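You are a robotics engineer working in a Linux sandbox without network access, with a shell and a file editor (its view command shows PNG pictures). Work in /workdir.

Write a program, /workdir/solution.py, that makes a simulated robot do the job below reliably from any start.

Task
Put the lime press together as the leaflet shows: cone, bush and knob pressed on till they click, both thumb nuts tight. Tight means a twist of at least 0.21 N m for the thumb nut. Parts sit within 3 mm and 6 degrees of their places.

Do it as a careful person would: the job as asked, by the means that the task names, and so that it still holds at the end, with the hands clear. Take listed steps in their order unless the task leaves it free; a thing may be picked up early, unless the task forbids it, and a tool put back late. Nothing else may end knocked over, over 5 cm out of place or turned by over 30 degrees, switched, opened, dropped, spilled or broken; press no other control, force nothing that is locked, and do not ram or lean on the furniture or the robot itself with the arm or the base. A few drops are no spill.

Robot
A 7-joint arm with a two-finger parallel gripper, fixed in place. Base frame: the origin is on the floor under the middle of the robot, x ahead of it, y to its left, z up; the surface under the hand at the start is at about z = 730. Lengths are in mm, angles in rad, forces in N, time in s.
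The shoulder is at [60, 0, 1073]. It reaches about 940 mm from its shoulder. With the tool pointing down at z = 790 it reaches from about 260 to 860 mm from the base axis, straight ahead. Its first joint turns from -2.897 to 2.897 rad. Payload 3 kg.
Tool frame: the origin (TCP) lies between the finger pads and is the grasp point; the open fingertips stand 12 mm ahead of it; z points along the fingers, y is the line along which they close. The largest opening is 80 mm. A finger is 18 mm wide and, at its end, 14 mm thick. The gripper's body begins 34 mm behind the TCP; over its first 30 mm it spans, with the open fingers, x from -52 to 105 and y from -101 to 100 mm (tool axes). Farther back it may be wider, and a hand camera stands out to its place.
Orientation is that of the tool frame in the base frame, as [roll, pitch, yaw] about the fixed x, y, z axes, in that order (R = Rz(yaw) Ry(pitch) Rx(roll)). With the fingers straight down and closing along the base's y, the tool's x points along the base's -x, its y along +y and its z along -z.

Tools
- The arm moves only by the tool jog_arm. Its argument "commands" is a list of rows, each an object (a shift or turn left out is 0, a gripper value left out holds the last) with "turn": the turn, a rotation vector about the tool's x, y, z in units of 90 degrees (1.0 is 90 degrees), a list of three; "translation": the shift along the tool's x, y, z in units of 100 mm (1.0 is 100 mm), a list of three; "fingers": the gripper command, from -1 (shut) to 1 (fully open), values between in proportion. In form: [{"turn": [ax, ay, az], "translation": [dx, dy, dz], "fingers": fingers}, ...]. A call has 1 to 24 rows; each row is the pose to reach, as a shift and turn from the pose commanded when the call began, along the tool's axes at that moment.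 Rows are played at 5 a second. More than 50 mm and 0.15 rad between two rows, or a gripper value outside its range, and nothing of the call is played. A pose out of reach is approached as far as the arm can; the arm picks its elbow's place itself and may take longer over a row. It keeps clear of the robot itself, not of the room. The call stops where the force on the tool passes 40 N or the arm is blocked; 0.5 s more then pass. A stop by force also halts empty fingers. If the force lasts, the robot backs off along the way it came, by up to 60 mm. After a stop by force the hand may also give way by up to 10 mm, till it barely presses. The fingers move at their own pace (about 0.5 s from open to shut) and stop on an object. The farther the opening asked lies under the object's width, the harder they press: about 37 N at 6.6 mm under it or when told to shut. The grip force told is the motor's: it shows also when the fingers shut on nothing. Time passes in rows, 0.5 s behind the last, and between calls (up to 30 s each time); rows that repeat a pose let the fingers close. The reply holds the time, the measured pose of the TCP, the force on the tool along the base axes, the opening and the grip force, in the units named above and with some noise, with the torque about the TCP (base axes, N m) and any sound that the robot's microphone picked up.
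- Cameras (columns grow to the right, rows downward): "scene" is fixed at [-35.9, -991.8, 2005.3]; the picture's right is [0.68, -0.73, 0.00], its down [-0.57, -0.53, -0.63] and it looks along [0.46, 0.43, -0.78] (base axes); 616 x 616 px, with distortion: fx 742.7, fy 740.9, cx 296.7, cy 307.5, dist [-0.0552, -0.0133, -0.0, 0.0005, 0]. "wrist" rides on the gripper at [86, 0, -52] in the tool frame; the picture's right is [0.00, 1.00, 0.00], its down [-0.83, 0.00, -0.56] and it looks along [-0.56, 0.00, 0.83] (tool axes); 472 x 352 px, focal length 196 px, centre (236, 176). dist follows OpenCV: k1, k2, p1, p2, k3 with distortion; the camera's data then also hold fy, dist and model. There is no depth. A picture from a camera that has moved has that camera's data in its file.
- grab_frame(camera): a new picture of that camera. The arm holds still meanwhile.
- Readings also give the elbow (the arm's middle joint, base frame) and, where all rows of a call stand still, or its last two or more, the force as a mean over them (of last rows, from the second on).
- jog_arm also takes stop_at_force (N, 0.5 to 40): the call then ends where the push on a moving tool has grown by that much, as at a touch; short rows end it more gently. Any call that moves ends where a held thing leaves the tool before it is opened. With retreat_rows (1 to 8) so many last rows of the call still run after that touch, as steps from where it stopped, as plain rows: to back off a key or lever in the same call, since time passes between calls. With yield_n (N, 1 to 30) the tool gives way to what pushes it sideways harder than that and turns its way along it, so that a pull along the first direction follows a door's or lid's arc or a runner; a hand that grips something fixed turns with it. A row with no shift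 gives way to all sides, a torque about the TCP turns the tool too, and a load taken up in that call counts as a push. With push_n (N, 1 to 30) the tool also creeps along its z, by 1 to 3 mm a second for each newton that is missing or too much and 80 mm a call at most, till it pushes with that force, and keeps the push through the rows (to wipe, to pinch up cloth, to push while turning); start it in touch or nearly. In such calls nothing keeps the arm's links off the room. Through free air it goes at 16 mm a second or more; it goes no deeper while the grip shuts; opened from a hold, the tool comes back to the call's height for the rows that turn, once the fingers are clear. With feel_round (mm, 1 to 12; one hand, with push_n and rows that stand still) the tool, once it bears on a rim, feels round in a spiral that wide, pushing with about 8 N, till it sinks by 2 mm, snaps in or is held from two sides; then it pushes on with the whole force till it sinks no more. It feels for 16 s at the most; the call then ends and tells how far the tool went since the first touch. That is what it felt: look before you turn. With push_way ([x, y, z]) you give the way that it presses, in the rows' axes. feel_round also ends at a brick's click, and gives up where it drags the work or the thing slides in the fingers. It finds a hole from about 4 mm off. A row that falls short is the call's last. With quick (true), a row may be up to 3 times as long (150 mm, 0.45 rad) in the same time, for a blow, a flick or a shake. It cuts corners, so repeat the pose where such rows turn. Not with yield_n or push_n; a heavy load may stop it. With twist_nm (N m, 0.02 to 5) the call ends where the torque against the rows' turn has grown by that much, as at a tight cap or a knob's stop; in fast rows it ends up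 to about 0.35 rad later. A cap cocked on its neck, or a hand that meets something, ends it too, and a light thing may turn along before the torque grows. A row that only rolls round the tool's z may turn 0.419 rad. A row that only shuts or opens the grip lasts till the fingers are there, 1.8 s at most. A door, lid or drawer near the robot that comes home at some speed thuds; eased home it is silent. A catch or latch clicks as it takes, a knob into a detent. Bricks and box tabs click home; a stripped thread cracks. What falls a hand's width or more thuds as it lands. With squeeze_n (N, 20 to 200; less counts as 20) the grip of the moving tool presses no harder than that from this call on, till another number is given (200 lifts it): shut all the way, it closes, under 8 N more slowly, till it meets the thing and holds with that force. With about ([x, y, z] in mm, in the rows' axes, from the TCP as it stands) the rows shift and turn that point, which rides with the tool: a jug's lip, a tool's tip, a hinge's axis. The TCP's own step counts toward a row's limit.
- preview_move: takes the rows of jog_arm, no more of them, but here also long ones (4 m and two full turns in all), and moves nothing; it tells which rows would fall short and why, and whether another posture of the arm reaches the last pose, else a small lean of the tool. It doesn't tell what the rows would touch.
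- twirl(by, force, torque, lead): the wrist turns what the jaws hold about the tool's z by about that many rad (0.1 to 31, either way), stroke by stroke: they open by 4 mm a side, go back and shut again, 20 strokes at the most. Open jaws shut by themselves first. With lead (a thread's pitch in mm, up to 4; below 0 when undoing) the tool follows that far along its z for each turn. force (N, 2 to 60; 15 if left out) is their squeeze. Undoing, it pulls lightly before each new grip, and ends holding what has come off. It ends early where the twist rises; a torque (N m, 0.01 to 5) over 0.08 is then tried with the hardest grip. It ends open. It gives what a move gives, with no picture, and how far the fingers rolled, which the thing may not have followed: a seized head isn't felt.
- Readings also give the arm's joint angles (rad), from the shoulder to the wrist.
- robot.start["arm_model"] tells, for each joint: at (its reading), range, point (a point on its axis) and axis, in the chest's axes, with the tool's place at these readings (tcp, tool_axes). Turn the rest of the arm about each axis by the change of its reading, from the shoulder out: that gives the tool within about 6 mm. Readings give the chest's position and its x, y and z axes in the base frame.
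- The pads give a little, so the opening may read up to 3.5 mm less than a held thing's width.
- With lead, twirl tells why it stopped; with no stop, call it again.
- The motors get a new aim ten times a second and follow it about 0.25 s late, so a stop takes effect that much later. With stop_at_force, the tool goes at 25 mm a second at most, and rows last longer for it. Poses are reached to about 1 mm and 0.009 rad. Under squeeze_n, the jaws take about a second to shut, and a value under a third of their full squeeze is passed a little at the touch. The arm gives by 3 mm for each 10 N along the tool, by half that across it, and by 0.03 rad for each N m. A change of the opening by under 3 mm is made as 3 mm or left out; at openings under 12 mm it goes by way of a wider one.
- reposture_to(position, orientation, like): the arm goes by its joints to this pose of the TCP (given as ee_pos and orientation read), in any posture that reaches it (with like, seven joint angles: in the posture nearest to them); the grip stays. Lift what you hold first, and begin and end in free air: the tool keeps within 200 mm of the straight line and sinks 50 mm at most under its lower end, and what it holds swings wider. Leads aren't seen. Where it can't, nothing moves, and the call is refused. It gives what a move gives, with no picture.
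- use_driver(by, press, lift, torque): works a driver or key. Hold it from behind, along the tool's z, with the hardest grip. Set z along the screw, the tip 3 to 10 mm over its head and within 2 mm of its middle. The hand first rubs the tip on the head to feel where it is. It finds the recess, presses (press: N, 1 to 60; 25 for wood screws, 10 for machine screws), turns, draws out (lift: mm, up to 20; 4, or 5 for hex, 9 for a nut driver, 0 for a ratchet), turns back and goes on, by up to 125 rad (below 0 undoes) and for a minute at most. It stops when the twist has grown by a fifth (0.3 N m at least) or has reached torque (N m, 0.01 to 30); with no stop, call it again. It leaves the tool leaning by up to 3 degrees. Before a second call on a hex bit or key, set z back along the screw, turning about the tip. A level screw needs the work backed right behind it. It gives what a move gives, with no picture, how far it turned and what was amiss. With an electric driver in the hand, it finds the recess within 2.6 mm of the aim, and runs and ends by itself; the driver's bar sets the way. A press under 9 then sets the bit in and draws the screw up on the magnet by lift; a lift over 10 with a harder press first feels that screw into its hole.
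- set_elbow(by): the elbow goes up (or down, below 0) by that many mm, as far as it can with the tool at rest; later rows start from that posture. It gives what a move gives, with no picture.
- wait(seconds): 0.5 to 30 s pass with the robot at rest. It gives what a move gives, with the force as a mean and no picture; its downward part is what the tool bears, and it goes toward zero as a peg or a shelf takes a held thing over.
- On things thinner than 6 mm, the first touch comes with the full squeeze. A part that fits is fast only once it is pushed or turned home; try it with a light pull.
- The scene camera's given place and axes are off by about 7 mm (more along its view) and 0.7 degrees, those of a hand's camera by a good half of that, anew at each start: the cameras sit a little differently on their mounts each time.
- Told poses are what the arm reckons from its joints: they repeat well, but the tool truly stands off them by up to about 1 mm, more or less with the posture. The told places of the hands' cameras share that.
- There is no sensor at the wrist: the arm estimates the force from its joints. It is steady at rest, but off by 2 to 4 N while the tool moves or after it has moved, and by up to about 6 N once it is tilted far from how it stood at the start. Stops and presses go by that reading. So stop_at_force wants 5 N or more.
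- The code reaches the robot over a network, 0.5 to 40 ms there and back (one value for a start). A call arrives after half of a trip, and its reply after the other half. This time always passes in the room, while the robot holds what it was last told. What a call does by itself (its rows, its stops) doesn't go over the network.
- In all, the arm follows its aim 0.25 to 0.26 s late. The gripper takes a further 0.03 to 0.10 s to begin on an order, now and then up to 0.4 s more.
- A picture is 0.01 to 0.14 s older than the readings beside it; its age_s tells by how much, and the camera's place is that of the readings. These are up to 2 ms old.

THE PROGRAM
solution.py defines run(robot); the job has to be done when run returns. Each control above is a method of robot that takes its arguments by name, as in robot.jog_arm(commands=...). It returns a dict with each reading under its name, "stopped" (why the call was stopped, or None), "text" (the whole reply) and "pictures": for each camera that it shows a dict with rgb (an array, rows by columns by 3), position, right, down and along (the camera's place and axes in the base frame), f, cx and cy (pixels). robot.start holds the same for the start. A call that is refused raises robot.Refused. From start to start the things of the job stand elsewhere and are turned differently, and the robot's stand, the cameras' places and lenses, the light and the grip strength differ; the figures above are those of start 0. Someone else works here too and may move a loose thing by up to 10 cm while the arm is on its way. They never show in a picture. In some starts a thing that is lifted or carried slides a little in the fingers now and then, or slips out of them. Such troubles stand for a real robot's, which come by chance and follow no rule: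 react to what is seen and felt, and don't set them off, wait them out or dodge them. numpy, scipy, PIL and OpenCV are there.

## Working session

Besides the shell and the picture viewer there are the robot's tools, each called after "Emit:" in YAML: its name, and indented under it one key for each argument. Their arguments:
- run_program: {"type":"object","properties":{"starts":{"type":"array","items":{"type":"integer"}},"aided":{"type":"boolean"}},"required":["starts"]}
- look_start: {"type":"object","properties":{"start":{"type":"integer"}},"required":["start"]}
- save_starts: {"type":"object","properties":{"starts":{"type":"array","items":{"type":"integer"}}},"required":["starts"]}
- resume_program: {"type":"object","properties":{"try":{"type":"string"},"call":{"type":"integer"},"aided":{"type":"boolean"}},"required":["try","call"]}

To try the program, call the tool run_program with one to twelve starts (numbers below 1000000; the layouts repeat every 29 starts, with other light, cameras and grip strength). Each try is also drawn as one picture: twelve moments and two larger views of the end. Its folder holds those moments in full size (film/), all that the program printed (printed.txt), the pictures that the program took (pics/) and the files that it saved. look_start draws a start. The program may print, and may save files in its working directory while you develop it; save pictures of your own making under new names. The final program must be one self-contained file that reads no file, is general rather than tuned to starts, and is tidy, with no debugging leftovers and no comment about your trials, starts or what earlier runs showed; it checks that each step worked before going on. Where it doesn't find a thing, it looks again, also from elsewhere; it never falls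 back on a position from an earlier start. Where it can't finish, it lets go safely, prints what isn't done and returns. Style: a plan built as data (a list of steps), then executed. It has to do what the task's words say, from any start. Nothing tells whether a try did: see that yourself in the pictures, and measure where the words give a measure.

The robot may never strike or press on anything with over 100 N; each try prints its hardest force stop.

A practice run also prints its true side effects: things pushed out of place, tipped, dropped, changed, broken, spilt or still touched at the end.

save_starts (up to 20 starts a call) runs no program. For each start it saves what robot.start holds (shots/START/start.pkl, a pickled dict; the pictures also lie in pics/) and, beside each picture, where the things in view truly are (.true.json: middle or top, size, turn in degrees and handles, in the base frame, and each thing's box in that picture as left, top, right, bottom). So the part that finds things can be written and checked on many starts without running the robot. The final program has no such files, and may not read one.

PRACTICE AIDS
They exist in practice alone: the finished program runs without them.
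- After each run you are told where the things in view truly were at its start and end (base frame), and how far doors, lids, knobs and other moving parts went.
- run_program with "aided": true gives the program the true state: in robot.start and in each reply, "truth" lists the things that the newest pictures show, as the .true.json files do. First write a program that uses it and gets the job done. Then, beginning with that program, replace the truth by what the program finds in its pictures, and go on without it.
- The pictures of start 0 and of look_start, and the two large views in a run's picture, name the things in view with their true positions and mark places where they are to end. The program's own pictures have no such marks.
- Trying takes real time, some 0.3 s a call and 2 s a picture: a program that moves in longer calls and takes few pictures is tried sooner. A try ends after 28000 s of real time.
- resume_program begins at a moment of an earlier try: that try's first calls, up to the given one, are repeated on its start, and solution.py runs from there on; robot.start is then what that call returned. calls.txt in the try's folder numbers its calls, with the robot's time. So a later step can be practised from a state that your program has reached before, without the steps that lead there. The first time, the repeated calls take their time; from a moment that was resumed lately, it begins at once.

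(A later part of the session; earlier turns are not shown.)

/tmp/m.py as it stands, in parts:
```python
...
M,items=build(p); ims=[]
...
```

View /workdir/start0/pics/000_scene.png

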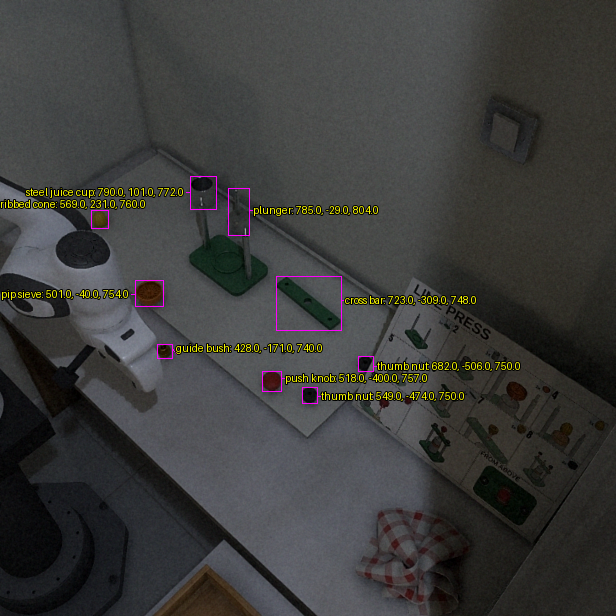

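View /workdir/start0/pics/000_wrist.png

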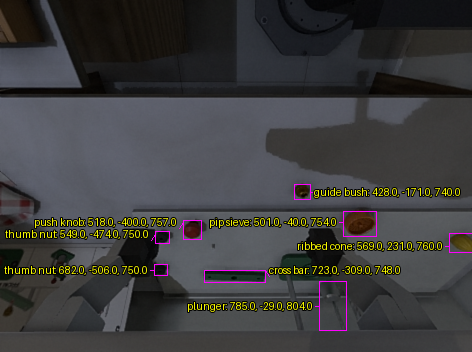

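```bash
cd /workdir && cat tab.py && python3 tab.py | cut -c1-260 | head -150; cat shots/0/pics/000_scene.true.json | head -80
```

```text
import pickle, json, sys, glob, os
import numpy as np
for i in sorted(int(d) for d in os.listdir('shots')):
    s=pickle.load(open(f'shots/{i}/start.pkl','rb'))
    sc=s['pictures']['scene']; w=s['pictures']['wrist']
    print('==',i,'ee',s['ee_pos'],s['orientation'],'chest',s['chest position'],'scene',sc['position'],sc['f'],sc['rgb'].shape,'wrist',w['f'],w['rgb'].shape, 'dist' in w)
    th={}
    for c in ('scene','wrist'):
        for t in json.load(open(f'shots/{i}/pics/000_{c}.true.json'))['things']:
            th[(t['name'],tuple(t['centre']))]=t
    for k in sorted(th):
        t=th[k]; print('   ',t['name'],t['centre'],t['size'],t['yaw'],t['tilt'],t['foot_top_z'],{a:b for a,b in t.items() if a not in('name','centre','size','yaw','tilt','foot_top_z','box')} or '')
== 0 ee [265.7, -308.4, 992.3] [-3.142, 0.0, 3.141] chest [0.0, -0.0, 1073.1] scene [ -35.9 -991.8 2005.3] 742.7 (616, 616, 3) wrist 196.3 (352, 472, 3) False
    cross bar [723.0, -309.0, 748.0] [170.0, 32.0, 12.0] 86.0 0 [742.0, 754.0] 
    guide bush [428.0, -171.0, 740.0] [28.0, 28.0, 21.0] -152.0 180 [730.0, 751.0] 
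    pip sieve [501.0, -40.0, 754.0] [58.0, 58.0, 24.0] -179.0 0 [742.0, 766.0] 
    plunger [785.0, -29.0, 804.0] [49.0, 49.0, 125.0] 93.0 0 [742.0, 867.0] 
    push knob [518.0, -400.0, 757.0] [38.0, 38.0, 31.0] -106.0 0 [742.0, 773.0] 
    ribbed cone [569.0, 231.0, 760.0] [36.0, 36.0, 36.0] 178.0 0 [742.0, 778.0] 
    steel juice cup [790.0, 101.0, 772.0] [58.0, 58.0, 60.0] -76.0 0 [742.0, 802.0] 
    thumb nut [549.0, -474.0, 750.0] [30.0, 30.0, 17.0] -176.0 0 [742.0, 759.0] 
    thumb nut [682.0, -506.0, 750.0] [30.0, 30.0, 17.0] -124.0 0 [742.0, 759.0] 
== 1 ee [410.9, 380.3, 1001.8] [-3.142, 0.0, 3.142] chest [-0.0, 0.0, 1073.1] scene [  56.  -494.6 1461.3] 362.8 (616, 616, 3) wrist 196.3 (352, 472, 3) False
    cross bar [755.0, 328.0, 748.0] [170.0, 32.0, 12.0] -26.0 0 [742.0, 754.0] 
    guide bush [672.0, 176.0, 752.0] [28.0, 28.0, 21.0] 149.0 0 [742.0, 763.0] 
    pip sieve [407.0, 498.0, 754.0] [58.0, 58.0, 24.0] -163.0 0 [742.0, 766.0] 
    plunger [373.0, 697.0, 804.0] [49.0, 49.0, 125.0] 172.0 0 [742.0, 867.0] 
    press stand [588.0, 447.0, 829.0] [170.0, 110.0, 175.0] -45.0 0 [742.0, 917.0] 
    push knob [790.0, 118.0, 757.0] [38.0, 38.0, 31.0] 155.0 0 [742.0, 773.0] 
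    ribbed cone [368.0, 395.0, 760.0] [36.0, 36.0, 36.0] -153.0 0 [742.0, 778.0] 
    steel juice cup [523.0, 636.0, 772.0] [58.0, 58.0, 60.0] -64.0 0 [742.0, 802.0] 
    thumb nut [572.0, 291.0, 750.0] [30.0, 30.0, 17.0] -132.0 0 [742.0, 759.0] 
    thumb nut [877.0, 223.0, 750.0] [30.0, 30.0, 17.0] -86.0 0 [742.0, 759.0] 
    white board [574.0, 433.0, 742.0] [860.0, 360.0, 24.0] -45.0 0 [730.0, 754.0] 
== 2 ee [484.9, 8.5, 1000.6] [-3.142, 0.0, 3.141] chest [0.1, 0.2, 1073.0] scene [  50.4 -829.9 1499. ] 494.6 (616, 616, 3) wrist 196.3 (352, 472, 3) False
    cross bar [799.0, -281.0, 748.0] [170.0, 32.0, 12.0] 72.0 0 [742.0, 754.0] 
    guide bush [594.0, -206.0, 752.0] [28.0, 28.0, 21.0] -111.0 0 [742.0, 763.0] 
    pip sieve [691.0, 423.0, 754.0] [58.0, 58.0, 24.0] -32.0 0 [742.0, 766.0] 
    plunger [826.0, 92.0, 804.0] [49.0, 49.0, 125.0] -6.0 0 [742.0, 867.0] 
    press stand [732.0, 50.0, 829.0] [170.0, 110.0, 175.0] -90.0 0 [742.0, 917.0] 
    push knob [644.0, -339.0, 757.0] [38.0, 38.0, 31.0] 158.0 0 [742.0, 773.0] 
    ribbed cone [650.0, 239.0, 760.0] [36.0, 36.0, 36.0] -141.0 0 [742.0, 778.0] 
    steel juice cup [844.0, 380.0, 772.0] [58.0, 58.0, 60.0] -162.0 0 [742.0, 802.0] 
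    thumb nut [689.0, -133.0, 750.0] [30.0, 30.0, 17.0] -101.0 0 [742.0, 759.0] 
    thumb nut [860.0, -72.0, 750.0] [30.0, 30.0, 17.0] 80.0 0 [742.0, 759.0] 
    white board [712.0, 50.0, 742.0] [860.0, 360.0, 24.0] -90.0 0 [730.0, 754.0] 
== 3 ee [350.2, 413.5, 1051.1] [3.142, 0.0, 3.142] chest [-0.1, -0.1, 1073.1] scene [ 684.  -621.2 2108.3] 661.1 (616, 616, 3) wrist 196.3 (352, 472, 3) False
    cross bar [757.0, 377.0, 748.0] [170.0, 32.0, 12.0] 78.0 0 [742.0, 754.0] 
    guide bush [625.0, 218.0, 752.0] [28.0, 28.0, 21.0] -151.0 0 [742.0, 763.0] 
    pip sieve [426.0, 362.0, 754.0] [58.0, 58.0, 24.0] -159.0 0 [742.0, 766.0] 
    plunger [342.0, 651.0, 804.0] [49.0, 49.0, 125.0] 136.0 0 [742.0, 867.0] 
    press stand [588.0, 447.0, 829.0] [170.0, 110.0, 175.0] -45.0 0 [742.0, 917.0] 
    push knob [750.0, 106.0, 757.0] [38.0, 38.0, 31.0] 46.0 0 [742.0, 773.0] 
    ribbed cone [312.0, 460.0, 760.0] [36.0, 36.0, 36.0] 93.0 0 [742.0, 778.0] 
    steel juice cup [375.0, 781.0, 772.0] [58.0, 58.0, 60.0] -40.0 0 [742.0, 802.0] 
    thumb nut [363.0, 427.0, 750.0] [30.0, 30.0, 17.0] 119.0 0 [742.0, 759.0] 
    thumb nut [890.0, 243.0, 750.0] [30.0, 30.0, 17.0] -22.0 0 [742.0, 759.0] 
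    white board [574.0, 433.0, 742.0] [860.0, 360.0, 24.0] -45.0 0 [730.0, 754.0] 
== 4 ee [485.3, 29.6, 1012.0] [3.141, 0.0, -3.14] chest [-0.1, -0.1, 1072.9] scene [ 668.6 -821.6 1947.5] 687.0 (616, 616, 3) wrist 196.3 (352, 472, 3) False
    cross bar [755.0, 314.0, 748.0] [170.0, 32.0, 12.0] 158.0 0 [742.0, 754.0] 
    guide bush [713.0, 120.0, 752.0] [28.0, 28.0, 21.0] 8.0 0 [742.0, 763.0] 
    plunger [388.0, 752.0, 804.0] [49.0, 49.0, 125.0] 135.0 0 [742.0, 867.0] 
    push knob [583.0, 213.0, 757.0] [38.0, 38.0, 31.0] -99.0 0 [742.0, 773.0] 
    ribbed cone [411.0, 344.0, 760.0] [36.0, 36.0, 36.0] -55.0 0 [742.0, 778.0] 
    steel juice cup [509.0, 570.0, 772.0] [58.0, 58.0, 60.0] -79.0 0 [742.0, 802.0] 
    thumb nut [703.0, 239.0, 750.0] [30.0, 30.0, 17.0] 45.0 0 [742.0, 759.0] 
    thumb nut [847.0, 224.0, 750.0] [30.0, 30.0, 17.0] 133.0 0 [742.0, 759.0] 
== 5 ee [-23.7, 409.9, 1040.6] [3.141, 0.0, 3.141] chest [0.0, -0.1, 1073.2] scene [ 399.8 -642.1 1460.1] 362.2 (616, 616, 3) wrist 196.3 (352, 472, 3) False
    cross bar [688.0, 516.0, 748.0] [170.0, 32.0, 12.0] -53.0 0 [742.0, 754.0] 
    guide bush [430.0, 433.0, 752.0] [28.0, 28.0, 21.0] 148.0 0 [742.0, 763.0] 
    pip sieve [209.0, 752.0, 754.0] [58.0, 58.0, 24.0] -89.0 0 [742.0, 766.0] 
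    plunger [383.0, 810.0, 804.0] [49.0, 49.0, 125.0] -153.0 0 [742.0, 867.0] 
    push knob [496.0, 380.0, 757.0] [38.0, 38.0, 31.0] 43.0 0 [742.0, 773.0] 
    ribbed cone [241.0, 576.0, 760.0] [36.0, 36.0, 36.0] -99.0 0 [742.0, 778.0] 
    steel juice cup [367.0, 690.0, 772.0] [58.0, 58.0, 60.0] 122.0 0 [742.0, 802.0] 
    thumb nut [580.0, 207.0, 750.0] [30.0, 30.0, 17.0] -157.0 0 [742.0, 759.0] 
    thumb nut [655.0, 400.0, 750.0] [30.0, 30.0, 17.0] 173.0 0 [742.0, 759.0] 
== 6 ee [366.0, 108.1, 1090.3] [3.142, 0.0, -3.142] chest [-0.1, 0.0, 1073.0] scene [ 212.7 -849.3 1712.5] 547.9 (616, 616, 3) wrist 196.3 (352, 472, 3) False
    cross bar [706.0, -379.0, 748.0] [170.0, 32.0, 12.0] -93.0 0 [742.0, 754.0] 
    guide bush [597.0, -239.0, 752.0] [28.0, 28.0, 21.0] 98.0 0 [742.0, 763.0] 
    pip sieve [523.0, 193.0, 754.0] [58.0, 58.0, 24.0] 116.0 0 [742.0, 766.0] 
    plunger [754.0, 177.0, 804.0] [49.0, 49.0, 125.0] 135.0 0 [742.0, 867.0] 
    push knob [502.0, -210.0, 757.0] [38.0, 38.0, 31.0] -155.0 0 [742.0, 773.0] 
    ribbed cone [523.0, -38.0, 760.0] [36.0, 36.0, 36.0] -112.0 0 [742.0, 778.0] 
    steel juice cup [802.0, -98.0, 772.0] [58.0, 58.0, 60.0] 66.0 0 [742.0, 802.0] 
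    thumb nut [527.0, -320.0, 750.0] [30.0, 30.0, 17.0] 17.0 0 [742.0, 759.0] 
    thumb nut [690.0, -257.0, 750.0] [30.0, 30.0, 17.0] 147.0 0 [742.0, 759.0] 
== 7 ee [348.9, 336.3, 1042.9] [3.141, 0.0, -3.142] chest [0.1, -0.0, 1073.1] scene [  35.6 -722.4 1774.3] 473.2 (616, 616, 3) wrist 196.3 (352, 472, 3) False
    cross bar [752.0, -290.0, 748.0] [170.0, 32.0, 12.0] -90.0 0 [742.0, 754.0] 
    guide bush [464.0, -89.0, 744.0] [28.0, 28.0, 21.0] 87.0 90 [724.0, 763.0] 
    pip sieve [596.0, 271.0, 754.0] [58.0, 58.0, 24.0] -7.0 0 [742.0, 766.0] 
    plunger [694.0, 138.0, 804.0] [49.0, 49.0, 125.0] -151.0 0 [742.0, 867.0] 
    push knob [596.0, -435.0, 757.0] [38.0, 38.0, 31.0] 51.0 0 [742.0, 773.0] 
    ribbed cone [523.0, 179.0, 760.0] [36.0, 36.0, 36.0] -167.0 0 [742.0, 778.0] 
    steel juice cup [727.0, 340.0, 772.0] [58.0, 58.0, 60.0] 57.0 0 [742.0, 802.0] 
    thumb nut [522.0, 40.0, 750.0] [30.0, 30.0, 17.0] -174.0 0 [742.0, 759.0] 
    thumb nut [690.0, -297.0, 750.0] [30.0, 30.0, 17.0] -117.0 0 [742.0, 759.0] 
== 8 ee [453.1, 97.5, 1061.3] [-3.142, 0.0, 3.141] chest [-0.0, -0.1, 1073.1] scene [ 642.3 -922.4 1769.1] 601.3 (616, 616, 3) wrist 196.3 (352, 472, 3) False
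    cross bar [849.0, 243.0, 748.0] [170.0, 32.0, 12.0] 126.0 0 [742.0, 754.0] 
    guide bush [502.0, 397.0, 752.0] [28.0, 28.0, 21.0] 99.0 0 [742.0, 763.0] 
    pip sieve [366.0, 556.0, 754.0] [58.0, 58.0, 24.0] -176.0 0 [742.0, 766.0] 
    push knob [526.0, 305.0, 757.0] [38.0, 38.0, 31.0] 7.0 0 [742.0, 773.0] 
    ribbed cone [253.0, 567.0, 760.0] [36.0, 36.0, 36.0] 123.0 0 [742.0, 778.0] 
    steel juice cup [657.0, 520.0, 772.0] [58.0, 58.0, 60.0] 40.0 0 [742.0, 802.0] 
    thumb nut [694.0, 383.0, 750.0] [30.0, 30.0, 17.0] -23.0 0 [742.0, 759.0] 
    thumb nut [742.0, 225.0, 750.0] [30.0, 30.0, 17.0] -116.0 0 [742.0, 759.0] 
== 9 ee [349.7, 137.3, 1068.5] [-3.14, -0.002, 3.14] chest [0.0, 0.1, 1073.1] scene [   93.6 -1046.2  1619.7] 540.0 (616, 616, 3) wrist 196.3 (352, 472, 3) False
    cross bar [708.0, -267.0, 748.0] [170.0, 32.0, 12.0] -179.0 0 [742.0, 754.0] 
    guide bush [432.0, -251.0, 740.0] [28.0, 28.0, 21.0] -137.0 180 [730.0, 751.0] 
    pip sieve [611.0, 145.0, 754.0] [58.0, 58.0, 24.0] 145.0 0 [742.0, 766.0] 
    plunger [805.0, 171.0, 804.0] [49.0, 49.0, 125.0] 36.0 0 [742.0, 867.0] 
    push knob [590.0, -373.0, 757.0] [38.0, 38.0, 31.0] -20.0 0 [742.0, 773.0] 
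    ribbed cone [499.0, -38.0, 760.0] [36.0, 36.0, 36.0] -134.0 0 [742.0, 778.0] 
    steel juice cup [803.0, -150.0, 772.0] [58.0, 58.0, 60.0] 176.0 0 [742.0, 802.0] 
    thumb nut [541.0, -291.0, 750.0] [30.0, 30.0, 17.0] -95.0 0 [742.0, 759.0] 
    thumb nut [749.0, -526.0, 750.0] [30.0, 30.0, 17.0] -131.0 0 [742.0, 759.0] 
== 10 ee [483.7, -38.1, 1038.4] [3.141, 0.0, -3.141] chest [-0.0, 0.1, 1072.8] scene [  55.4 -646.7 1296.9] 361.1 (616, 616, 3) wrist 196.3 (352, 472, 3) False
    cross bar [675.0, -365.0, 748.0] [170.0, 32.0, 12.0] -176.0 0 [742.0, 754.0] 
    guide bush [617.0, -459.0, 752.0] [28.0, 28.0, 21.0] -153.0 0 [742.0, 763.0] 
    pip sieve [486.0, 139.0, 754.0] [58.0, 58.0, 24.0] 25.0 0 [742.0, 766.0] 
    plunger [667.0, 307.0, 804.0] [49.0, 49.0, 125.0] -50.0 0 [742.0, 867.0] 
    press stand [682.0, -50.0, 829.0] [170.0, 110.0, 175.0] -90.0 0 [742.0, 917.0] 
    push knob [581.0, -218.0, 757.0] [38.0, 38.0, 31.0] -27.0 0 [742.0, 773.0] 
    ribbed cone [552.0, 0.0, 760.0] [36.0, 36.0, 36.0] -58.0 0 [742.0, 778.0] 
    steel juice cup [754.0, 109.0, 772.0] [58.0, 58.0, 60.0] -54.0 0 [742.0, 802.0] 
    thumb nut [545.0, -112.0, 750.0] [30.0, 30.0, 17.0] -63.0 0 [742.0, 759.0] 
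    thumb nut [646.0, -304.0, 750.0] [30.0, 30.0, 17.0] 134.0 0 [742.0, 759.0] 
    white board [662.0, -50.0, 742.0] [860.0, 360.0, 24.0] -90.0 0 [730.0, 754.0] 
== 11 ee [339.2, 337.9, 1084.8] [-3.142, 0.0, 3.14] chest [0.0, -0.1, 1073.0] scene [ 222.9 -495.  1456.3] 372.5 (616, 616, 3) wrist 196.3 (352, 472, 3) False
    cross bar [685.0, -341.0, 748.0] [170.0, 32.0, 12.0] 64.0 0 [742.0, 754.0] 
    guide bush [540.0, -298.0, 752.0] [28.0, 28.0, 21.0] -115.0 0 [742.0, 763.0] 
    pip sieve [562.0, 312.0, 754.0] [58.0, 58.0, 24.0] -61.0 0 [742.0, 766.0] 
    plunger [761.0, 304.0, 804.0] [49.0, 49.0, 125.0] 95.0 0 [742.0, 867.0] 
    push knob [528.0, -365.0, 757.0] [38.0, 38.0, 31.0] -75.0 0 [742.0, 773.0] 
    ribbed cone [511.0, 59.0, 760.0] [36.0, 36.0, 36.0] -178.0 0 [742.0, 778.0] 
    steel juice cup [790.0, 152.0, 772.0] [58.0, 58.0, 60.0] -18.0 0 [742.0, 802.0] 
    thumb nut [576.0, 16.0, 750.0] [30.0, 30.0, 17.0] -3.0 0 [742.0, 759.0] 
    thumb nut [816.0, -329.0, 750.0] [30.0, 30.0, 17.0] 75.0 0 [742.0, 759.0] 
== 12 ee [468.0, 128.2, 997.6] [3.142, 0.0, 3.14] chest [0.2, -0.1, 1073.0] scene [ 399.5 -644.1 1296.4] 362.0 (616, 616, 3) wrist 196.3 (352, 472, 3) False
    cross bar [685.0, -446.0, 748.0] [170.0, 32.0, 12.0] 154.0 0 [742.0, 754.0] 
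    guide bush [531.0, -171.0, 752.0] [28.0, 28.0, 21.0] -171.0 0 [742.0, 763.0] 
    pip sieve [504.0, 101.0, 754.0] [58.0, 58.0, 24.0] 97.0 0 [742.0, 766.0] 
    plunger [714.0, 285.0, 804.0] [49.0, 49.0, 125.0] -2.0 0 [742.0, 867.0] 
    press stand [682.0, -100.0, 829.0] [170.0, 110.0, 175.0] -90.0 0 [742.0, 917.0] 
    push knob [504.0, -408.0, 757.0] [38.0, 38.0, 31.0] -104.0 0 [742.0, 773.0] 
    ribbed cone [576.0, 227.0, 760.0] [36.0, 36.0, 36.0] -54.0 0 [742.0, 778.0] 
    steel juice cup [683.0, 98.0, 772.0] [58.0, 58.0, 60.0] 93.0 0 [742.0, 802.0] 
    thumb nut [538.0, -234.0, 750.0] [30.0, 30.0, 17.0] 6.0 0 [742.0, 759.0] 
    thumb nut [803.0, -233.0, 750.0] [30.0, 30.0, 17.0] 179.0 0 [742.0, 759.0] 
    white board [662.0, -100.0, 742.0] [860.0, 360.0, 24.0] -90.0 0 [730.0, 754.0] 
== 13 ee [475.7, 93.5, 1043.7] [3.142, 0.0, 3.14] chest [0.2, -0.0, 1073.0] scene [  81.3 -860.8 1589.5] 514.6 (616, 616, 3) wrist 196.3 (352, 472, 3) False
    cross bar [723.0, -197.0, 748.0] [170.0, 32.0, 12.0] -32.0 0 [742.0, 754.0] 
    guide bush [544.0, -124.0, 752.0] [28.0, 28.0, 21.0] 105.0 0 [742.0, 763.0] 
    pip sieve [488.0, 30.0, 754.0] [58.0, 58.0, 24.0] -144.0 0 [742.0, 766.0] 
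    plunger [682.0, 360.0, 804.0] [49.0, 49.0, 125.0] 157.0 0 [742.0, 867.0] 
    press stand [682.0, 0.0, 829.0] [170.0, 110.0, 175.0] -90.0 0 [742.0, 917.0] 
    push knob [567.0, -315.0, 757.0] [38.0, 38.0, 31.0] -115.0 0 [742.0, 773.0] 
    ribbed cone [615.0, 254.0, 760.0] [36.0, 36.0, 36.0] -25.0 0 [742.0, 778.0] 
    steel juice cup [698.0, 226.0, 772.0] [58.0, 58.0, 60.0] 148.0 0 [742.0, 802.0] 
    thumb nut [620.0, 119.0, 750.0] [30.0, 30.0, 17.0] -54.0 0 [742.0, 759.0] 
    thumb nut [704.0, -348.0, 750.0] [30.0, 30.0, 17.0] -168.0 0 [742.0, 759.0] 
    white board [662.0, 0.0, 742.0] [860.0, 360.0, 24.0] -90.0 0 [730.0, 754.0] 
{"time_s": 0.0, "things": [{"name": "steel juice cup", "centre": [790.0, 101.0, 772.0], "size": [58.0, 58.0, 60.0], "yaw": -76.0, "tilt": 0, "foot_top_z": [742.0, 802.0], "box": [190, 176, 216, 209]}, {"name": "pip sieve", "centre": [501.0, -40.0, 754.0], "size": [58.0, 58.0, 24.0], "yaw": -179.0, "tilt": 0, "foot_top_z": [742.0, 766.0], "box": [135, 280, 163, 306]}, {"name": "plunger", "centre": [785.0, -29.0, 804.0], "size": [49.0, 49.0, 125.0], "yaw": 93.0, "tilt": 0, "foot_top_z": [742.0, 867.0], "box": [228, 188, 249, 235]}, {"name": "cross bar", "centre": [723.0, -309.0, 748.0], "size": [170.0, 32.0, 12.0], "yaw": 86.0, "tilt": 0, "foot_top_z": [742.0, 754.0], "box": [276, 276, 341, 330]}, {"name": "ribbed cone", "centre": [569.0, 231.0, 760.0], "size": [36.0, 36.0, 36.0], "yaw": 178.0, "tilt": 0, "foot_top_z": [742.0, 778.0], "box": [91, 210, 108, 228]}, {"name": "guide bush", "centre": [428.0, -171.0, 740.0], "size": [28.0, 28.0, 21.0], "yaw": -152.0, "tilt": 180, "foot_top_z": [730.0, 751.0], "box": [157, 344, 172, 358]}, {"name": "thumb nut", "centre": [549.0, -474.0, 750.0], "size": [30.0, 30.0, 17.0], "yaw": -176.0, "tilt":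 0, "foot_top_z": [742.0, 759.0], "box": [302, 387, 317, 403]}, {"name": "thumb nut", "centre": [682.0, -506.0, 750.0], "size": [30.0, 30.0, 17.0], "yaw": -124.0, "tilt": 0, "foot_top_z": [742.0, 759.0], "box": [358, 356, 373, 371]}, {"name": "push knob", "centre": [518.0, -400.0, 757.0], "size": [38.0, 38.0, 31.0], "yaw": -106.0, "tilt": 0, "foot_top_z": [742.0, 773.0], "box": [262, 371, 281, 391]}]}Exception ignored on flushing sys.stdout:
BrokenPipeError: [Errno 32] Broken pipe
```

```bash
cd /workdir && python3 -c "
import pickle,numpy as np
s=pickle.load(open('shots/0/start.pkl','rb'))
for k,v in s.items():
    if k!='pictures': print(k,':',v)
for c,p in s['pictures'].items():
    print(c,{k:(v if k!='rgb' else v.shape) for k,v in p.items()})
for i in range(29):
    s=pickle.load(open(f'shots/{i}/start.pkl','rb'))
    p=s['pictures']['scene'];w=s['pictures']['wrist']
    print(i,s['ee_pos'],s['orientation'],s['joint angles'],s['chest position'],np.round(p['position']),round(p['f']),round(w['f'],1),w['cx'],w['cy'],w['rgb'].shape,p['rgb'].shape)
"; cat /tmp/m.py 2>/dev/null | head -100
```

```text
stopped : None
text : clock: 0.0
ee_pos: [265.7, -308.4, 992.3]
orientation: [-3.142, 0.0, 3.141]
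contact_force: [0.0, 0.0, 0.0]
ft_torque: [0.0, 0.0, 0.0]
finger_gap: 79.9
grasp_force: 0.0
joint angles: [-0.977, -0.435, -0.005, 2.737, -0.002, 0.84, -0.981]
elbow: [26.9, 48.2, 1394.2]
chest position: [0.0, -0.0, 1073.1]
chest axes: [[1.0, -0.0002, 0.0], [0.0002, 1.0, 0.0], [0.0, 0.0, 1.0]]
clock : 0.0
ee_pos : [265.7, -308.4, 992.3]
orientation : [-3.142, 0.0, 3.141]
contact_force : [0.0, 0.0, 0.0]
ft_torque : [0.0, 0.0, 0.0]
finger_gap : 79.9
grasp_force : 0.0
joint angles : [-0.977, -0.435, -0.005, 2.737, -0.002, 0.84, -0.981]
elbow : [26.9, 48.2, 1394.2]
chest position : [0.0, -0.0, 1073.1]
chest axes : [[1.0, -0.0002, 0.0], [0.0002, 1.0, 0.0], [0.0, 0.0, 1.0]]
arm_model : {'at': [-0.97773, -0.43494, -0.00489, 2.73685, -0.00209, 0.83933, -0.98053], 'range': [[-2.86234, 2.86234], [-1.72788, 1.72788], [-2.86234, 2.86234], [0.10472, 3.03687], [-2.86234, 2.86234], [-0.57596, 3.12414], [-3.64774, 2.07694]], 'point': [[60.0, 0.0, 0.0], [60.0, 0.0, 0.0], [-14.4, 110.4, 286.6], [27.1, 48.1, 321.3], [216.7, -235.2, 126.4], [216.7, -235.2, 126.4], [265.8, -308.3, 19.4]], 'axis': [[0.0, 0.0, 1.0], [0.8292, 0.5589, 0.0], [-0.2355, 0.3494, 0.9069], [0.8317, 0.5553, 0.002], [0.4145, -0.6184, -0.6677], [0.8309, 0.5565, 0.0004], [0.0006, -0.0001, -1.0]], 'slides': [False, False, False, False, False, False, False], 'tcp': [265.8, -308.3, -80.6], 'tool_axes': [[-1.0, 0.0002, -0.0006], [0.0002, 1.0, -0.0001], [0.0006, -0.0001, -1.0]]}
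scene {'position': array([ -35.9, -991.8, 2005.3]), 'right': array([ 0.6796, -0.7336,  0.    ]), 'down': array([-0.5718, -0.5296, -0.6266]), 'along': array([ 0.4597,  0.4258, -0.7794]), 'f': 742.7, 'cx': 296.7, 'cy': 307.5, 'fy': 740.9, 'dist': array([-0.0552, -0.0133, -0.    ,  0.0005,  0.    ]), 'model': 'radial', 'age_s': 0.099, 'rgb': (616, 616, 3)}
wrist {'position': array([ 179.2, -307.6, 1043.7]), 'right': array([-4.e-04,  1.e+00,  3.e-04]), 'down': array([8.265e-01, 2.000e-04, 5.629e-01]), 'along': array([ 5.629e-01,  5.000e-04, -8.265e-01]), 'f': 196.3, 'cx': 236.0, 'cy': 176.0, 'age_s': 0.101, 'rgb': (352, 472, 3)}
0 [265.7, -308.4, 992.3] [-3.142, 0.0, 3.141] [-0.977, -0.435, -0.005, 2.737, -0.002, 0.84, -0.981] [0.0, -0.0, 1073.1] [ -36. -992. 2005.] 743 196.3 236.0 176.0 (352, 472, 3) (616, 616, 3)
1 [410.9, 380.3, 1001.8] [-3.142, 0.0, 3.142] [0.824, -0.005, 0.002, 2.267, 0.0, 0.881, 0.826] [-0.0, 0.0, 1073.1] [  56. -495. 1461.] 363 196.3 236.0 176.0 (352, 472, 3) (616, 616, 3)
2 [484.9, 8.5, 1000.6] [-3.142, 0.0, 3.141] [0.017, -0.272, 0.003, 2.566, 0.002, 0.848, 0.019] [0.1, 0.2, 1073.0] [  50. -830. 1499.] 495 196.3 236.0 176.0 (352, 472, 3) (616, 616, 3)
3 [350.2, 413.5, 1051.1] [3.142, 0.0, 3.142] [0.955, -0.105, 0.003, 2.244, 0.0, 1.002, 0.958] [-0.1, -0.1, 1073.1] [ 684. -621. 2108.] 661 196.3 236.0 176.0 (352, 472, 3) (616, 616, 3)
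4 [485.3, 29.6, 1012.0] [3.141, 0.0, -3.14] [0.061, -0.288, 0.007, 2.546, 0.002, 0.883, 0.066] [-0.1, -0.1, 1072.9] [ 669. -822. 1948.] 687 196.3 236.0 176.0 (352, 472, 3) (616, 616, 3)
5 [-23.7, 409.9, 1040.6] [3.141, 0.0, 3.141] [1.1, -0.443, 0.646, 2.52, 0.311, 1.005, 1.525] [0.0, -0.1, 1073.2] [ 400. -642. 1460.] 362 196.3 236.0 176.0 (352, 472, 3) (616, 616, 3)
6 [366.0, 108.1, 1090.3] [3.142, 0.0, -3.142] [0.663, -0.766, -0.284, 2.681, -0.209, 1.213, 0.531] [-0.1, 0.0, 1073.0] [ 213. -849. 1712.] 548 196.3 236.0 176.0 (352, 472, 3) (616, 616, 3)
7 [348.9, 336.3, 1042.9] [3.141, 0.0, -3.142] [0.852, -0.279, 0.009, 2.452, 0.003, 0.967, 0.859] [0.1, -0.0, 1073.1] [  36. -722. 1774.] 473 196.3 236.0 176.0 (352, 472, 3) (616, 616, 3)
8 [453.1, 97.5, 1061.3] [-3.142, 0.0, 3.141] [0.211, -0.424, 0.031, 2.534, 0.016, 1.031, 0.23] [-0.0, -0.1, 1073.1] [ 642. -922. 1769.] 601 196.3 236.0 176.0 (352, 472, 3) (616, 616, 3)
9 [349.7, 137.3, 1068.5] [-3.14, -0.002, 3.14] [1.115, -0.881, -0.599, 2.714, -0.475, 1.253, 0.867] [0.0, 0.1, 1073.1] [   94. -1046.  1620.] 540 196.3 236.0 176.0 (352, 472, 3) (616, 616, 3)
10 [483.7, -38.1, 1038.4] [3.141, 0.0, -3.141] [-0.063, -0.33, -0.026, 2.513, -0.01, 0.958, -0.082] [-0.0, 0.1, 1072.8] [  55. -647. 1297.] 361 196.3 236.0 176.0 (352, 472, 3) (616, 616, 3)
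11 [339.2, 337.9, 1084.8] [-3.142, 0.0, 3.14] [0.911, -0.34, -0.028, 2.396, -0.01, 1.086, 0.89] [0.0, -0.1, 1073.0] [ 223. -495. 1456.] 372 196.3 236.0 176.0 (352, 472, 3) (616, 616, 3)
12 [468.0, 128.2, 997.6] [3.142, 0.0, 3.14] [0.293, -0.258, 0.012, 2.56, 0.003, 0.84, 0.302] [0.2, -0.1, 1073.0] [ 400. -644. 1296.] 362 196.3 236.0 176.0 (352, 472, 3) (616, 616, 3)
13 [475.7, 93.5, 1043.7] [3.142, 0.0, 3.14] [0.218, -0.333, 0.002, 2.501, 0.002, 0.974, 0.222] [0.2, -0.0, 1073.0] [  81. -861. 1590.] 515 196.3 236.0 176.0 (352, 472, 3) (616, 616, 3)
14 [491.4, 175.5, 1064.6] [3.14, 0.001, 3.14] [0.382, -0.237, 0.003, 2.351, 0.002, 1.026, 0.387] [0.0, -0.0, 1073.1] [ 710. -569. 1597.] 491 196.3 236.0 176.0 (352, 472, 3) (616, 616, 3)
15 [436.4, 211.8, 1057.3] [-3.142, 0.0, 3.14] [0.483, -0.333, 0.028, 2.463, 0.01, 1.011, 0.504] [-0.0, 0.1, 1073.0] [ -95.  366. 1421.] 531 196.3 236.0 176.0 (352, 472, 3) (616, 616, 3)
16 [388.8, 132.5, 1089.5] [3.138, 0.0, -3.141] [0.387, -0.625, -0.003, 2.616, 0.0, 1.15, 0.382] [0.0, -0.1, 1072.9] [ 645. -755. 1946.] 694 196.3 236.0 176.0 (352, 472, 3) (616, 616, 3)
17 [407.1, 12.9, 1077.8] [3.141, 0.004, -3.138] [0.03, -0.642, 0.007, 2.658, 0.003, 1.122, 0.031] [-0.1, 0.1, 1073.0] [ 157. -812. 1694.] 516 196.3 236.0 176.0 (352, 472, 3) (616, 616, 3)
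18 [401.0, 88.4, 1069.5] [-3.141, 0.0, 3.141] [0.248, -0.616, 0.005, 2.662, 0.003, 1.096, 0.251] [0.2, -0.1, 1073.2] [ 568. -336. 1748.] 503 196.3 236.0 176.0 (352, 472, 3) (616, 616, 3)
19 [432.5, 104.5, 1044.2] [-3.141, 0.0, 3.141] [0.25, -0.464, 0.023, 2.615, 0.012, 0.99, 0.264] [0.1, -0.2, 1073.0] [  28. -969. 1581.] 525 196.3 236.0 176.0 (352, 472, 3) (616, 616, 3)
20 [116.1, 452.7, 1082.5] [3.142, 0.0, -3.14] [1.316, -0.284, 0.122, 2.349, 0.038, 1.077, 1.415] [-0.0, -0.0, 1072.9] [ 799. -611. 1580.] 490 196.3 236.0 176.0 (352, 472, 3) (616, 616, 3)
21 [412.0, 177.0, 1028.6] [3.142, 0.0, -3.141] [0.457, -0.419, 0.009, 2.62, 0.005, 0.941, 0.463] [-0.0, -0.1, 1073.1] [-175. -888. 1183.] 485 196.3 236.0 176.0 (352, 472, 3) (616, 616, 3)
22 [411.4, 332.7, 1067.2] [3.139, 0.002, 3.141] [0.752, -0.185, 0.005, 2.29, 0.002, 1.035, 0.757] [-0.1, -0.0, 1073.2] [ -136. -1008.  1230.] 471 196.3 236.0 176.0 (352, 472, 3) (616, 616, 3)
23 [379.3, 68.9, 1088.4] [-3.141, -0.002, 3.141] [0.358, -0.731, -0.129, 2.683, -0.093, 1.189, 0.295] [0.1, 0.1, 1073.1] [ 646. -824. 1170.] 499 196.3 236.0 176.0 (352, 472, 3) (616, 616, 3)
24 [496.3, 35.5, 1051.8] [-3.141, 0.0, -3.142] [0.072, -0.307, 0.01, 2.456, 0.003, 0.993, 0.079] [0.0, 0.0, 1073.2] [  35. -917. 1561.] 472 196.3 236.0 176.0 (352, 472, 3) (616, 616, 3)
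25 [442.4, -214.6, 1044.7] [3.14, 0.0, 3.142] [0.068, -0.349, -0.557, 2.459, -0.216, 0.995, -0.342] [-0.0, -0.0, 1073.1] [ -94. -916. 1449.] 462 196.3 236.0 176.0 (352, 472, 3) (616, 616, 3)
26 [458.2, -121.9, 1034.2] [-3.141, 0.0, -3.141] [-0.115, -0.358, -0.176, 2.545, -0.075, 0.951, -0.237] [0.0, -0.2, 1072.9] [ -57. -959. 1356.] 469 196.3 236.0 176.0 (352, 472, 3) (616, 616, 3)
27 [266.7, -357.9, 1078.5] [-3.141, 0.002, 3.14] [-1.025, -0.415, -0.021, 2.482, -0.009, 1.075, -1.038] [0.0, 0.1, 1073.1] [  52. -648. 1454.] 362 196.3 236.0 176.0 (352, 472, 3) (616, 616, 3)
28 [485.5, -127.0, 1065.0] [-3.141, 0.0, -3.141] [-0.003, -0.314, -0.272, 2.414, -0.096, 1.033, -0.213] [-0.2, -0.0, 1072.9] [  60. -850. 1573.] 493 196.3 236.0 176.0 (352, 472, 3) (616, 616, 3)
exec(open('/workdir/dev/fit0.py').read())
np.set_printoptions(precision=3,suppress=True,linewidth=150)
L=pickle.load(open('runs/006_start13/log.pkl','rb'))
UP=np.array([0,0,1.])
PR=dict(rx=(0.01,.1),ry=(-.005,.1),rz=(-.004,.1),mx=(-5.4,10),my=(0,10),mz=(-1,10),sx=(682,3),sy=(0,3),syaw=(0,.1),bias=(0,1),cx=(0,2),cy=(0,2),ff=(0,.01),
 h=(15,3),r=(20,3),ch=(2,1),z0=(1,2),py=(68,2),pr=(7,1),zs=(150,3),sr=(4,1),
 bx=(723,2),by=(-197,2),byaw=(-0.56,.05),hr=(4.6,1),hy=(68,2),cr=(8.5,1),
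 ux=(544,2),uy=(-124,2),uz=(10,2),ur=(8,1),ub=(5.5,1),
 kx=(567,2),ky=(-315,2),k0=(10,2),kz0=(12,3),kz1=(23,3),k1=(12,2),
 nx=(620,2),ny=(119,2),nr=(14.8,1),nb=(4,1),
 vx=(488,2),vy=(30,2),vr=(24,2),vz=(6,2),
 ox=(615,2),oy=(254,2),o0=(17.5,2),o1=(17.5,2),o2=(16.5,2),o3=(13,2),o4=(8,2),o5=(2,2),
 cpx=(698,2),cpy=(226,2),cb=(25,2),
 px=(682,2),pyy=(360,2),pR=(24.5,1),pz=(45,5),prr=(5,1))
N=list(PR); p0=np.array([PR[k][0] for k in N],float); sg=np.array([PR[k][1] for k in N])
class O: pass
def un(p):
    o=O(); o.__dict__.update(zip(N,p)); return o
BIAS=lambda p:p[N.index('bias')]
for usecam in (False,True):
    V=[View(e,usecam) for e in L]
    def build(p):
        o=un(p); I=np.eye(3)
        for v in V: v.c=np.array([236+o.cx,176+o.cy]); v.f=196.3*(1+o.ff)
        P=[(np.vstack([slab(55,85,o.r,o.z0),slab(55,85,o.r,o.h-o.ch),slab(55-o.ch,85-o.ch,o.r-o.ch,o.h)]),'green')]
        for s in (1,-1): P+= [(lathe((o.pr,o.h),(o.pr,o.zs),y=s*o.py),'steel'),(lathe((o.sr,o.zs),(o.sr,175),y=s*o.py),'steel')]
        T={'stand':(Shape(P),rv([0,0,o.syaw]),[o.sx,o.sy,742]),
         'cross bar':(Shape([(box((-85,85),(-16,16),(0,12)),'green')],[(ring(r,12,x),'hole',UP) for r,x in ((o.hr,-o.hy),(o.hr,o.hy),(o.cr,0))]),rv([0,0,o.byaw]),[o.bx,o.by,742]),
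         'guide bush':(Shape([(lathe((o.ur,0),(o.ur,o.uz)),'gold'),(lathe((14,o.uz),(14,21)),'gold')],[(ring(o.ub,21),'hole',UP)]),I,[o.ux,o.uy,742]),
         'push knob':(Shape([(lathe((o.k0,0),(o.k0,o.kz0)),'red'),(lathe((19,o.kz0),(19,o.kz1),(o.k1,31)),'red')]),I,[o.kx,o.ky,742]),
         'thumb nut':(Shape([(lathe((o.nr,0),(o.nr,17)),'dark')],[(ring(o.nb,17),'hole',UP)]),I,[o.nx,o.ny,742]),
         'pip sieve':(Shape([(lathe((o.vr,0),(o.vr,o.vz)),'orange'),(lathe((29,o.vz),(29,24)),'orange')]),I,[o.vx,o.vy,742]),
         'ribbed cone':(Shape([(lathe((o.o0,0),(o.o1,8),(o.o2,16),(o.o3,24),(o.o4,31),(o.o5,36)),'gold')]),I,[o.ox,o.oy,742]),
         'steel juice cup':(Shape([(lathe((29,0),(29,60)),'steel')],[(ring(o.cb,60),'hole',UP)]),I,[o.cpx,o.cpy,742]),
         'plunger':(Shape([(lathe((o.pR,0),(o.pR,o.pz)),'steel'),(lathe((o.prr,o.pz),(o.prr,125)),'steel')]),I,[o.px,o.pyy,742])}
        return mount(p),[(i,*T[e['tag']]) for i,e in enumerate(L)]
    p,r,obs=joint(build,p0,V,prior=lambda p:(p-p0)/sg,Ls=(6,4,3,2,2,2))
    print({k:round(float(x),3) for k,x in zip(N,p)},np.median(np.abs(r[r!=0])),np.sqrt(np.mean(np.minimum(r[r!=0]**2,1))))
M,items=build(p); ims=[]
for i in (12,17,21,24,28,31,32,35,36,38,39,40):
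    im=draw(V[i],[items[i][1:]],M,3); u,v=V[i].project(np.array([items[i][3]])+[0,0,items[i][1].points[:,2].max()/2],M)[0]*3
    ims.append(cv2.getRectSubPix(im,(460,460),(u,v)))
cv2.imwrite('v/a.png',np.vstack([np.hstack(ims[i:i+4]) for i in range(0,12,4)]))
pickle.dump(p,open('/tmp/p13.pkl','wb'))
```

```bash
cd /workdir && cat vlog.py mont.py && python3 vlog.py runs/006_start13 1 4 0 2 4 6 8 10 12 17 21 24 28 31 35 38 39 40 && python3 tab.py | sed -n '150,400p' | cut -c1-120 | grep -v 'white board' | awk '{printf "%s\n",$0}' | sed 's/\[170.0, 32.0, 12.0\]//; s/\[[0-9.]*, [0-9.]*, [0-9.]*\] \(-*[0-9.]*\) \([0-9]*\) \[/ \1 \2 [/' | grep -E "==|stand| (1[0-9]+|[1-9][0-9]*) \[7" | cut -c1-100
```

```text
import sys
exec(open('/workdir/dev/cam0.py').read())
L=pickle.load(open(sys.argv[1]+'/log.pkl','rb')); sc=float(sys.argv[2]); cols=int(sys.argv[3])
idx=[int(x) for x in sys.argv[4:]] or [i for i,e in enumerate(L) if e['pic']['rgb'].shape[0]==352]
ims=[]
for i in idx:
    e=L[i]; im=br(e['pic']['rgb'])[:,:,::-1].copy()
    if im.shape[0]==352: im=im[100:,90:382]
    else:
        u,v=proj(e['pic'],e['p'])[0]; im=cv2.resize(cv2.getRectSubPix(im,(146,126),(u,v)),None,fx=2,fy=2,interpolation=cv2.INTER_CUBIC)
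    im=cv2.resize(im,None,fx=sc,fy=sc,interpolation=cv2.INTER_CUBIC); cv2.putText(im,f"{i} {e['tag']}",(5,20),0,0.6,(0,0,255),2); ims.append(im)
while len(ims)%cols: ims.append(ims[0]*0)
cv2.imwrite('v/a.png',np.vstack([np.hstack(ims[i:i+cols]) for i in range(0,len(ims),cols)]))
import sys, cv2, numpy as np, glob
def br(im):
    im=im.astype(np.float32); g=np.percentile(im,99.0)
    return np.clip((im/g)**0.8*255,0,255).astype(np.uint8)
out=sys.argv[1]; s=float(sys.argv[2]); cols=int(sys.argv[3]); fs=sys.argv[4:]
ims=[]
for f in fs:
    im=cv2.resize(br(cv2.imread(f)),None,fx=s,fy=s,interpolation=cv2.INTER_CUBIC if s>=1 else cv2.INTER_AREA)
    cv2.putText(im,f.split('/')[-1][:-4],(5,15),0,0.5,(0,255,255),1); ims.append(im)
H=max(i.shape[0] for i in ims); W=max(i.shape[1] for i in ims)
ims=[cv2.copyMakeBorder(i,0,H-i.shape[0],0,W-i.shape[1],0) for i in ims]
while len(ims)%cols: ims.append(ims[0]*0)
cv2.imwrite(out,np.vstack([np.hstack(ims[i:i+cols]) for i in range(0,len(ims),cols)]))
== 14 ee [491.4, 175.5, 1064.6] [3.14, 0.001, 3.14] chest [0.0, -0.0, 1073.1] scene [ 710.3 -568.8 1
    press stand [553.0, 482.0, 829.0]  -45.0 0 [742.0, 917.0] 
== 15 ee [436.4, 211.8, 1057.3] [-3.142, 0.0, 3.14] chest [-0.0, 0.1, 1073.0] scene [ -95.2  365.7 1
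    press stand [682.0, 0.0, 829.0]  -90.0 0 [742.0, 917.0] 
    thumb nut [471.0, 153.0, 743.0]  103.0 48 [724.0, 762.0] 
== 16 ee [388.8, 132.5, 1089.5] [3.138, 0.0, -3.141] chest [0.0, -0.1, 1072.9] scene [ 645.3 -755.2 
== 17 ee [407.1, 12.9, 1077.8] [3.141, 0.004, -3.138] chest [-0.1, 0.1, 1073.0] scene [ 156.9 -811.9
    press stand [682.0, -50.0, 829.0]  -90.0 0 [742.0, 917.0] 
== 18 ee [401.0, 88.4, 1069.5] [-3.141, 0.0, 3.141] chest [0.2, -0.1, 1073.2] scene [ 568.4 -336.4 1
== 19 ee [432.5, 104.5, 1044.2] [-3.141, 0.0, 3.141] chest [0.1, -0.2, 1073.0] scene [  28.4 -968.7 
    press stand [682.0, -50.0, 829.0]  -90.0 0 [742.0, 917.0] 
    thumb nut [470.0, -37.0, 742.0]  116.0 44 [722.0, 763.0] 
== 20 ee [116.1, 452.7, 1082.5] [3.142, 0.0, -3.14] chest [-0.0, -0.0, 1072.9] scene [ 798.6 -610.7 
== 21 ee [412.0, 177.0, 1028.6] [3.142, 0.0, -3.141] chest [-0.0, -0.1, 1073.1] scene [-174.8 -888.4
    press stand [682.0, 50.0, 829.0]  -90.0 0 [742.0, 917.0] 
== 22 ee [411.4, 332.7, 1067.2] [3.139, 0.002, 3.141] chest [-0.1, -0.0, 1073.2] scene [ -136.  -100
== 23 ee [379.3, 68.9, 1088.4] [-3.141, -0.002, 3.141] chest [0.1, 0.1, 1073.1] scene [ 645.5 -823.5
    push knob [411.0, 225.0, 745.0]  112.0 180 [730.0, 761.0] 
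== 24 ee [496.3, 35.5, 1051.8] [-3.141, 0.0, -3.142] chest [0.0, 0.0, 1073.2] scene [  34.6 -917.1 1
    press stand [682.0, -50.0, 829.0]  -90.0 0 [742.0, 917.0] 
== 25 ee [442.4, -214.6, 1044.7] [3.14, 0.0, 3.142] chest [-0.0, -0.0, 1073.1] scene [ -93.5 -916.2 
    guide bush [513.0, -176.0, 744.0]  87.0 90 [726.0, 761.0] 
    press stand [732.0, -50.0, 829.0]  -90.0 0 [742.0, 917.0] 
    thumb nut [520.0, -91.0, 742.0]  -95.0 36 [723.0, 760.0] 
== 26 ee [458.2, -121.9, 1034.2] [-3.141, 0.0, -3.141] chest [0.0, -0.2, 1072.9] scene [ -57.3 -959.
    press stand [682.0, 0.0, 829.0]  -90.0 0 [742.0, 917.0] 
== 27 ee [266.7, -357.9, 1078.5] [-3.141, 0.002, 3.14] chest [0.0, 0.1, 1073.1] scene [  52.3 -647.7
    press stand [412.0, -553.0, 829.0]  -135.0 0 [742.0, 917.0] 
== 28 ee [485.5, -127.0, 1065.0] [-3.141, 0.0, -3.141] chest [-0.2, -0.0, 1072.9] scene [  59.5 -850
    press stand [732.0, 50.0, 829.0]  -90.0 0 [742.0, 917.0] 
```

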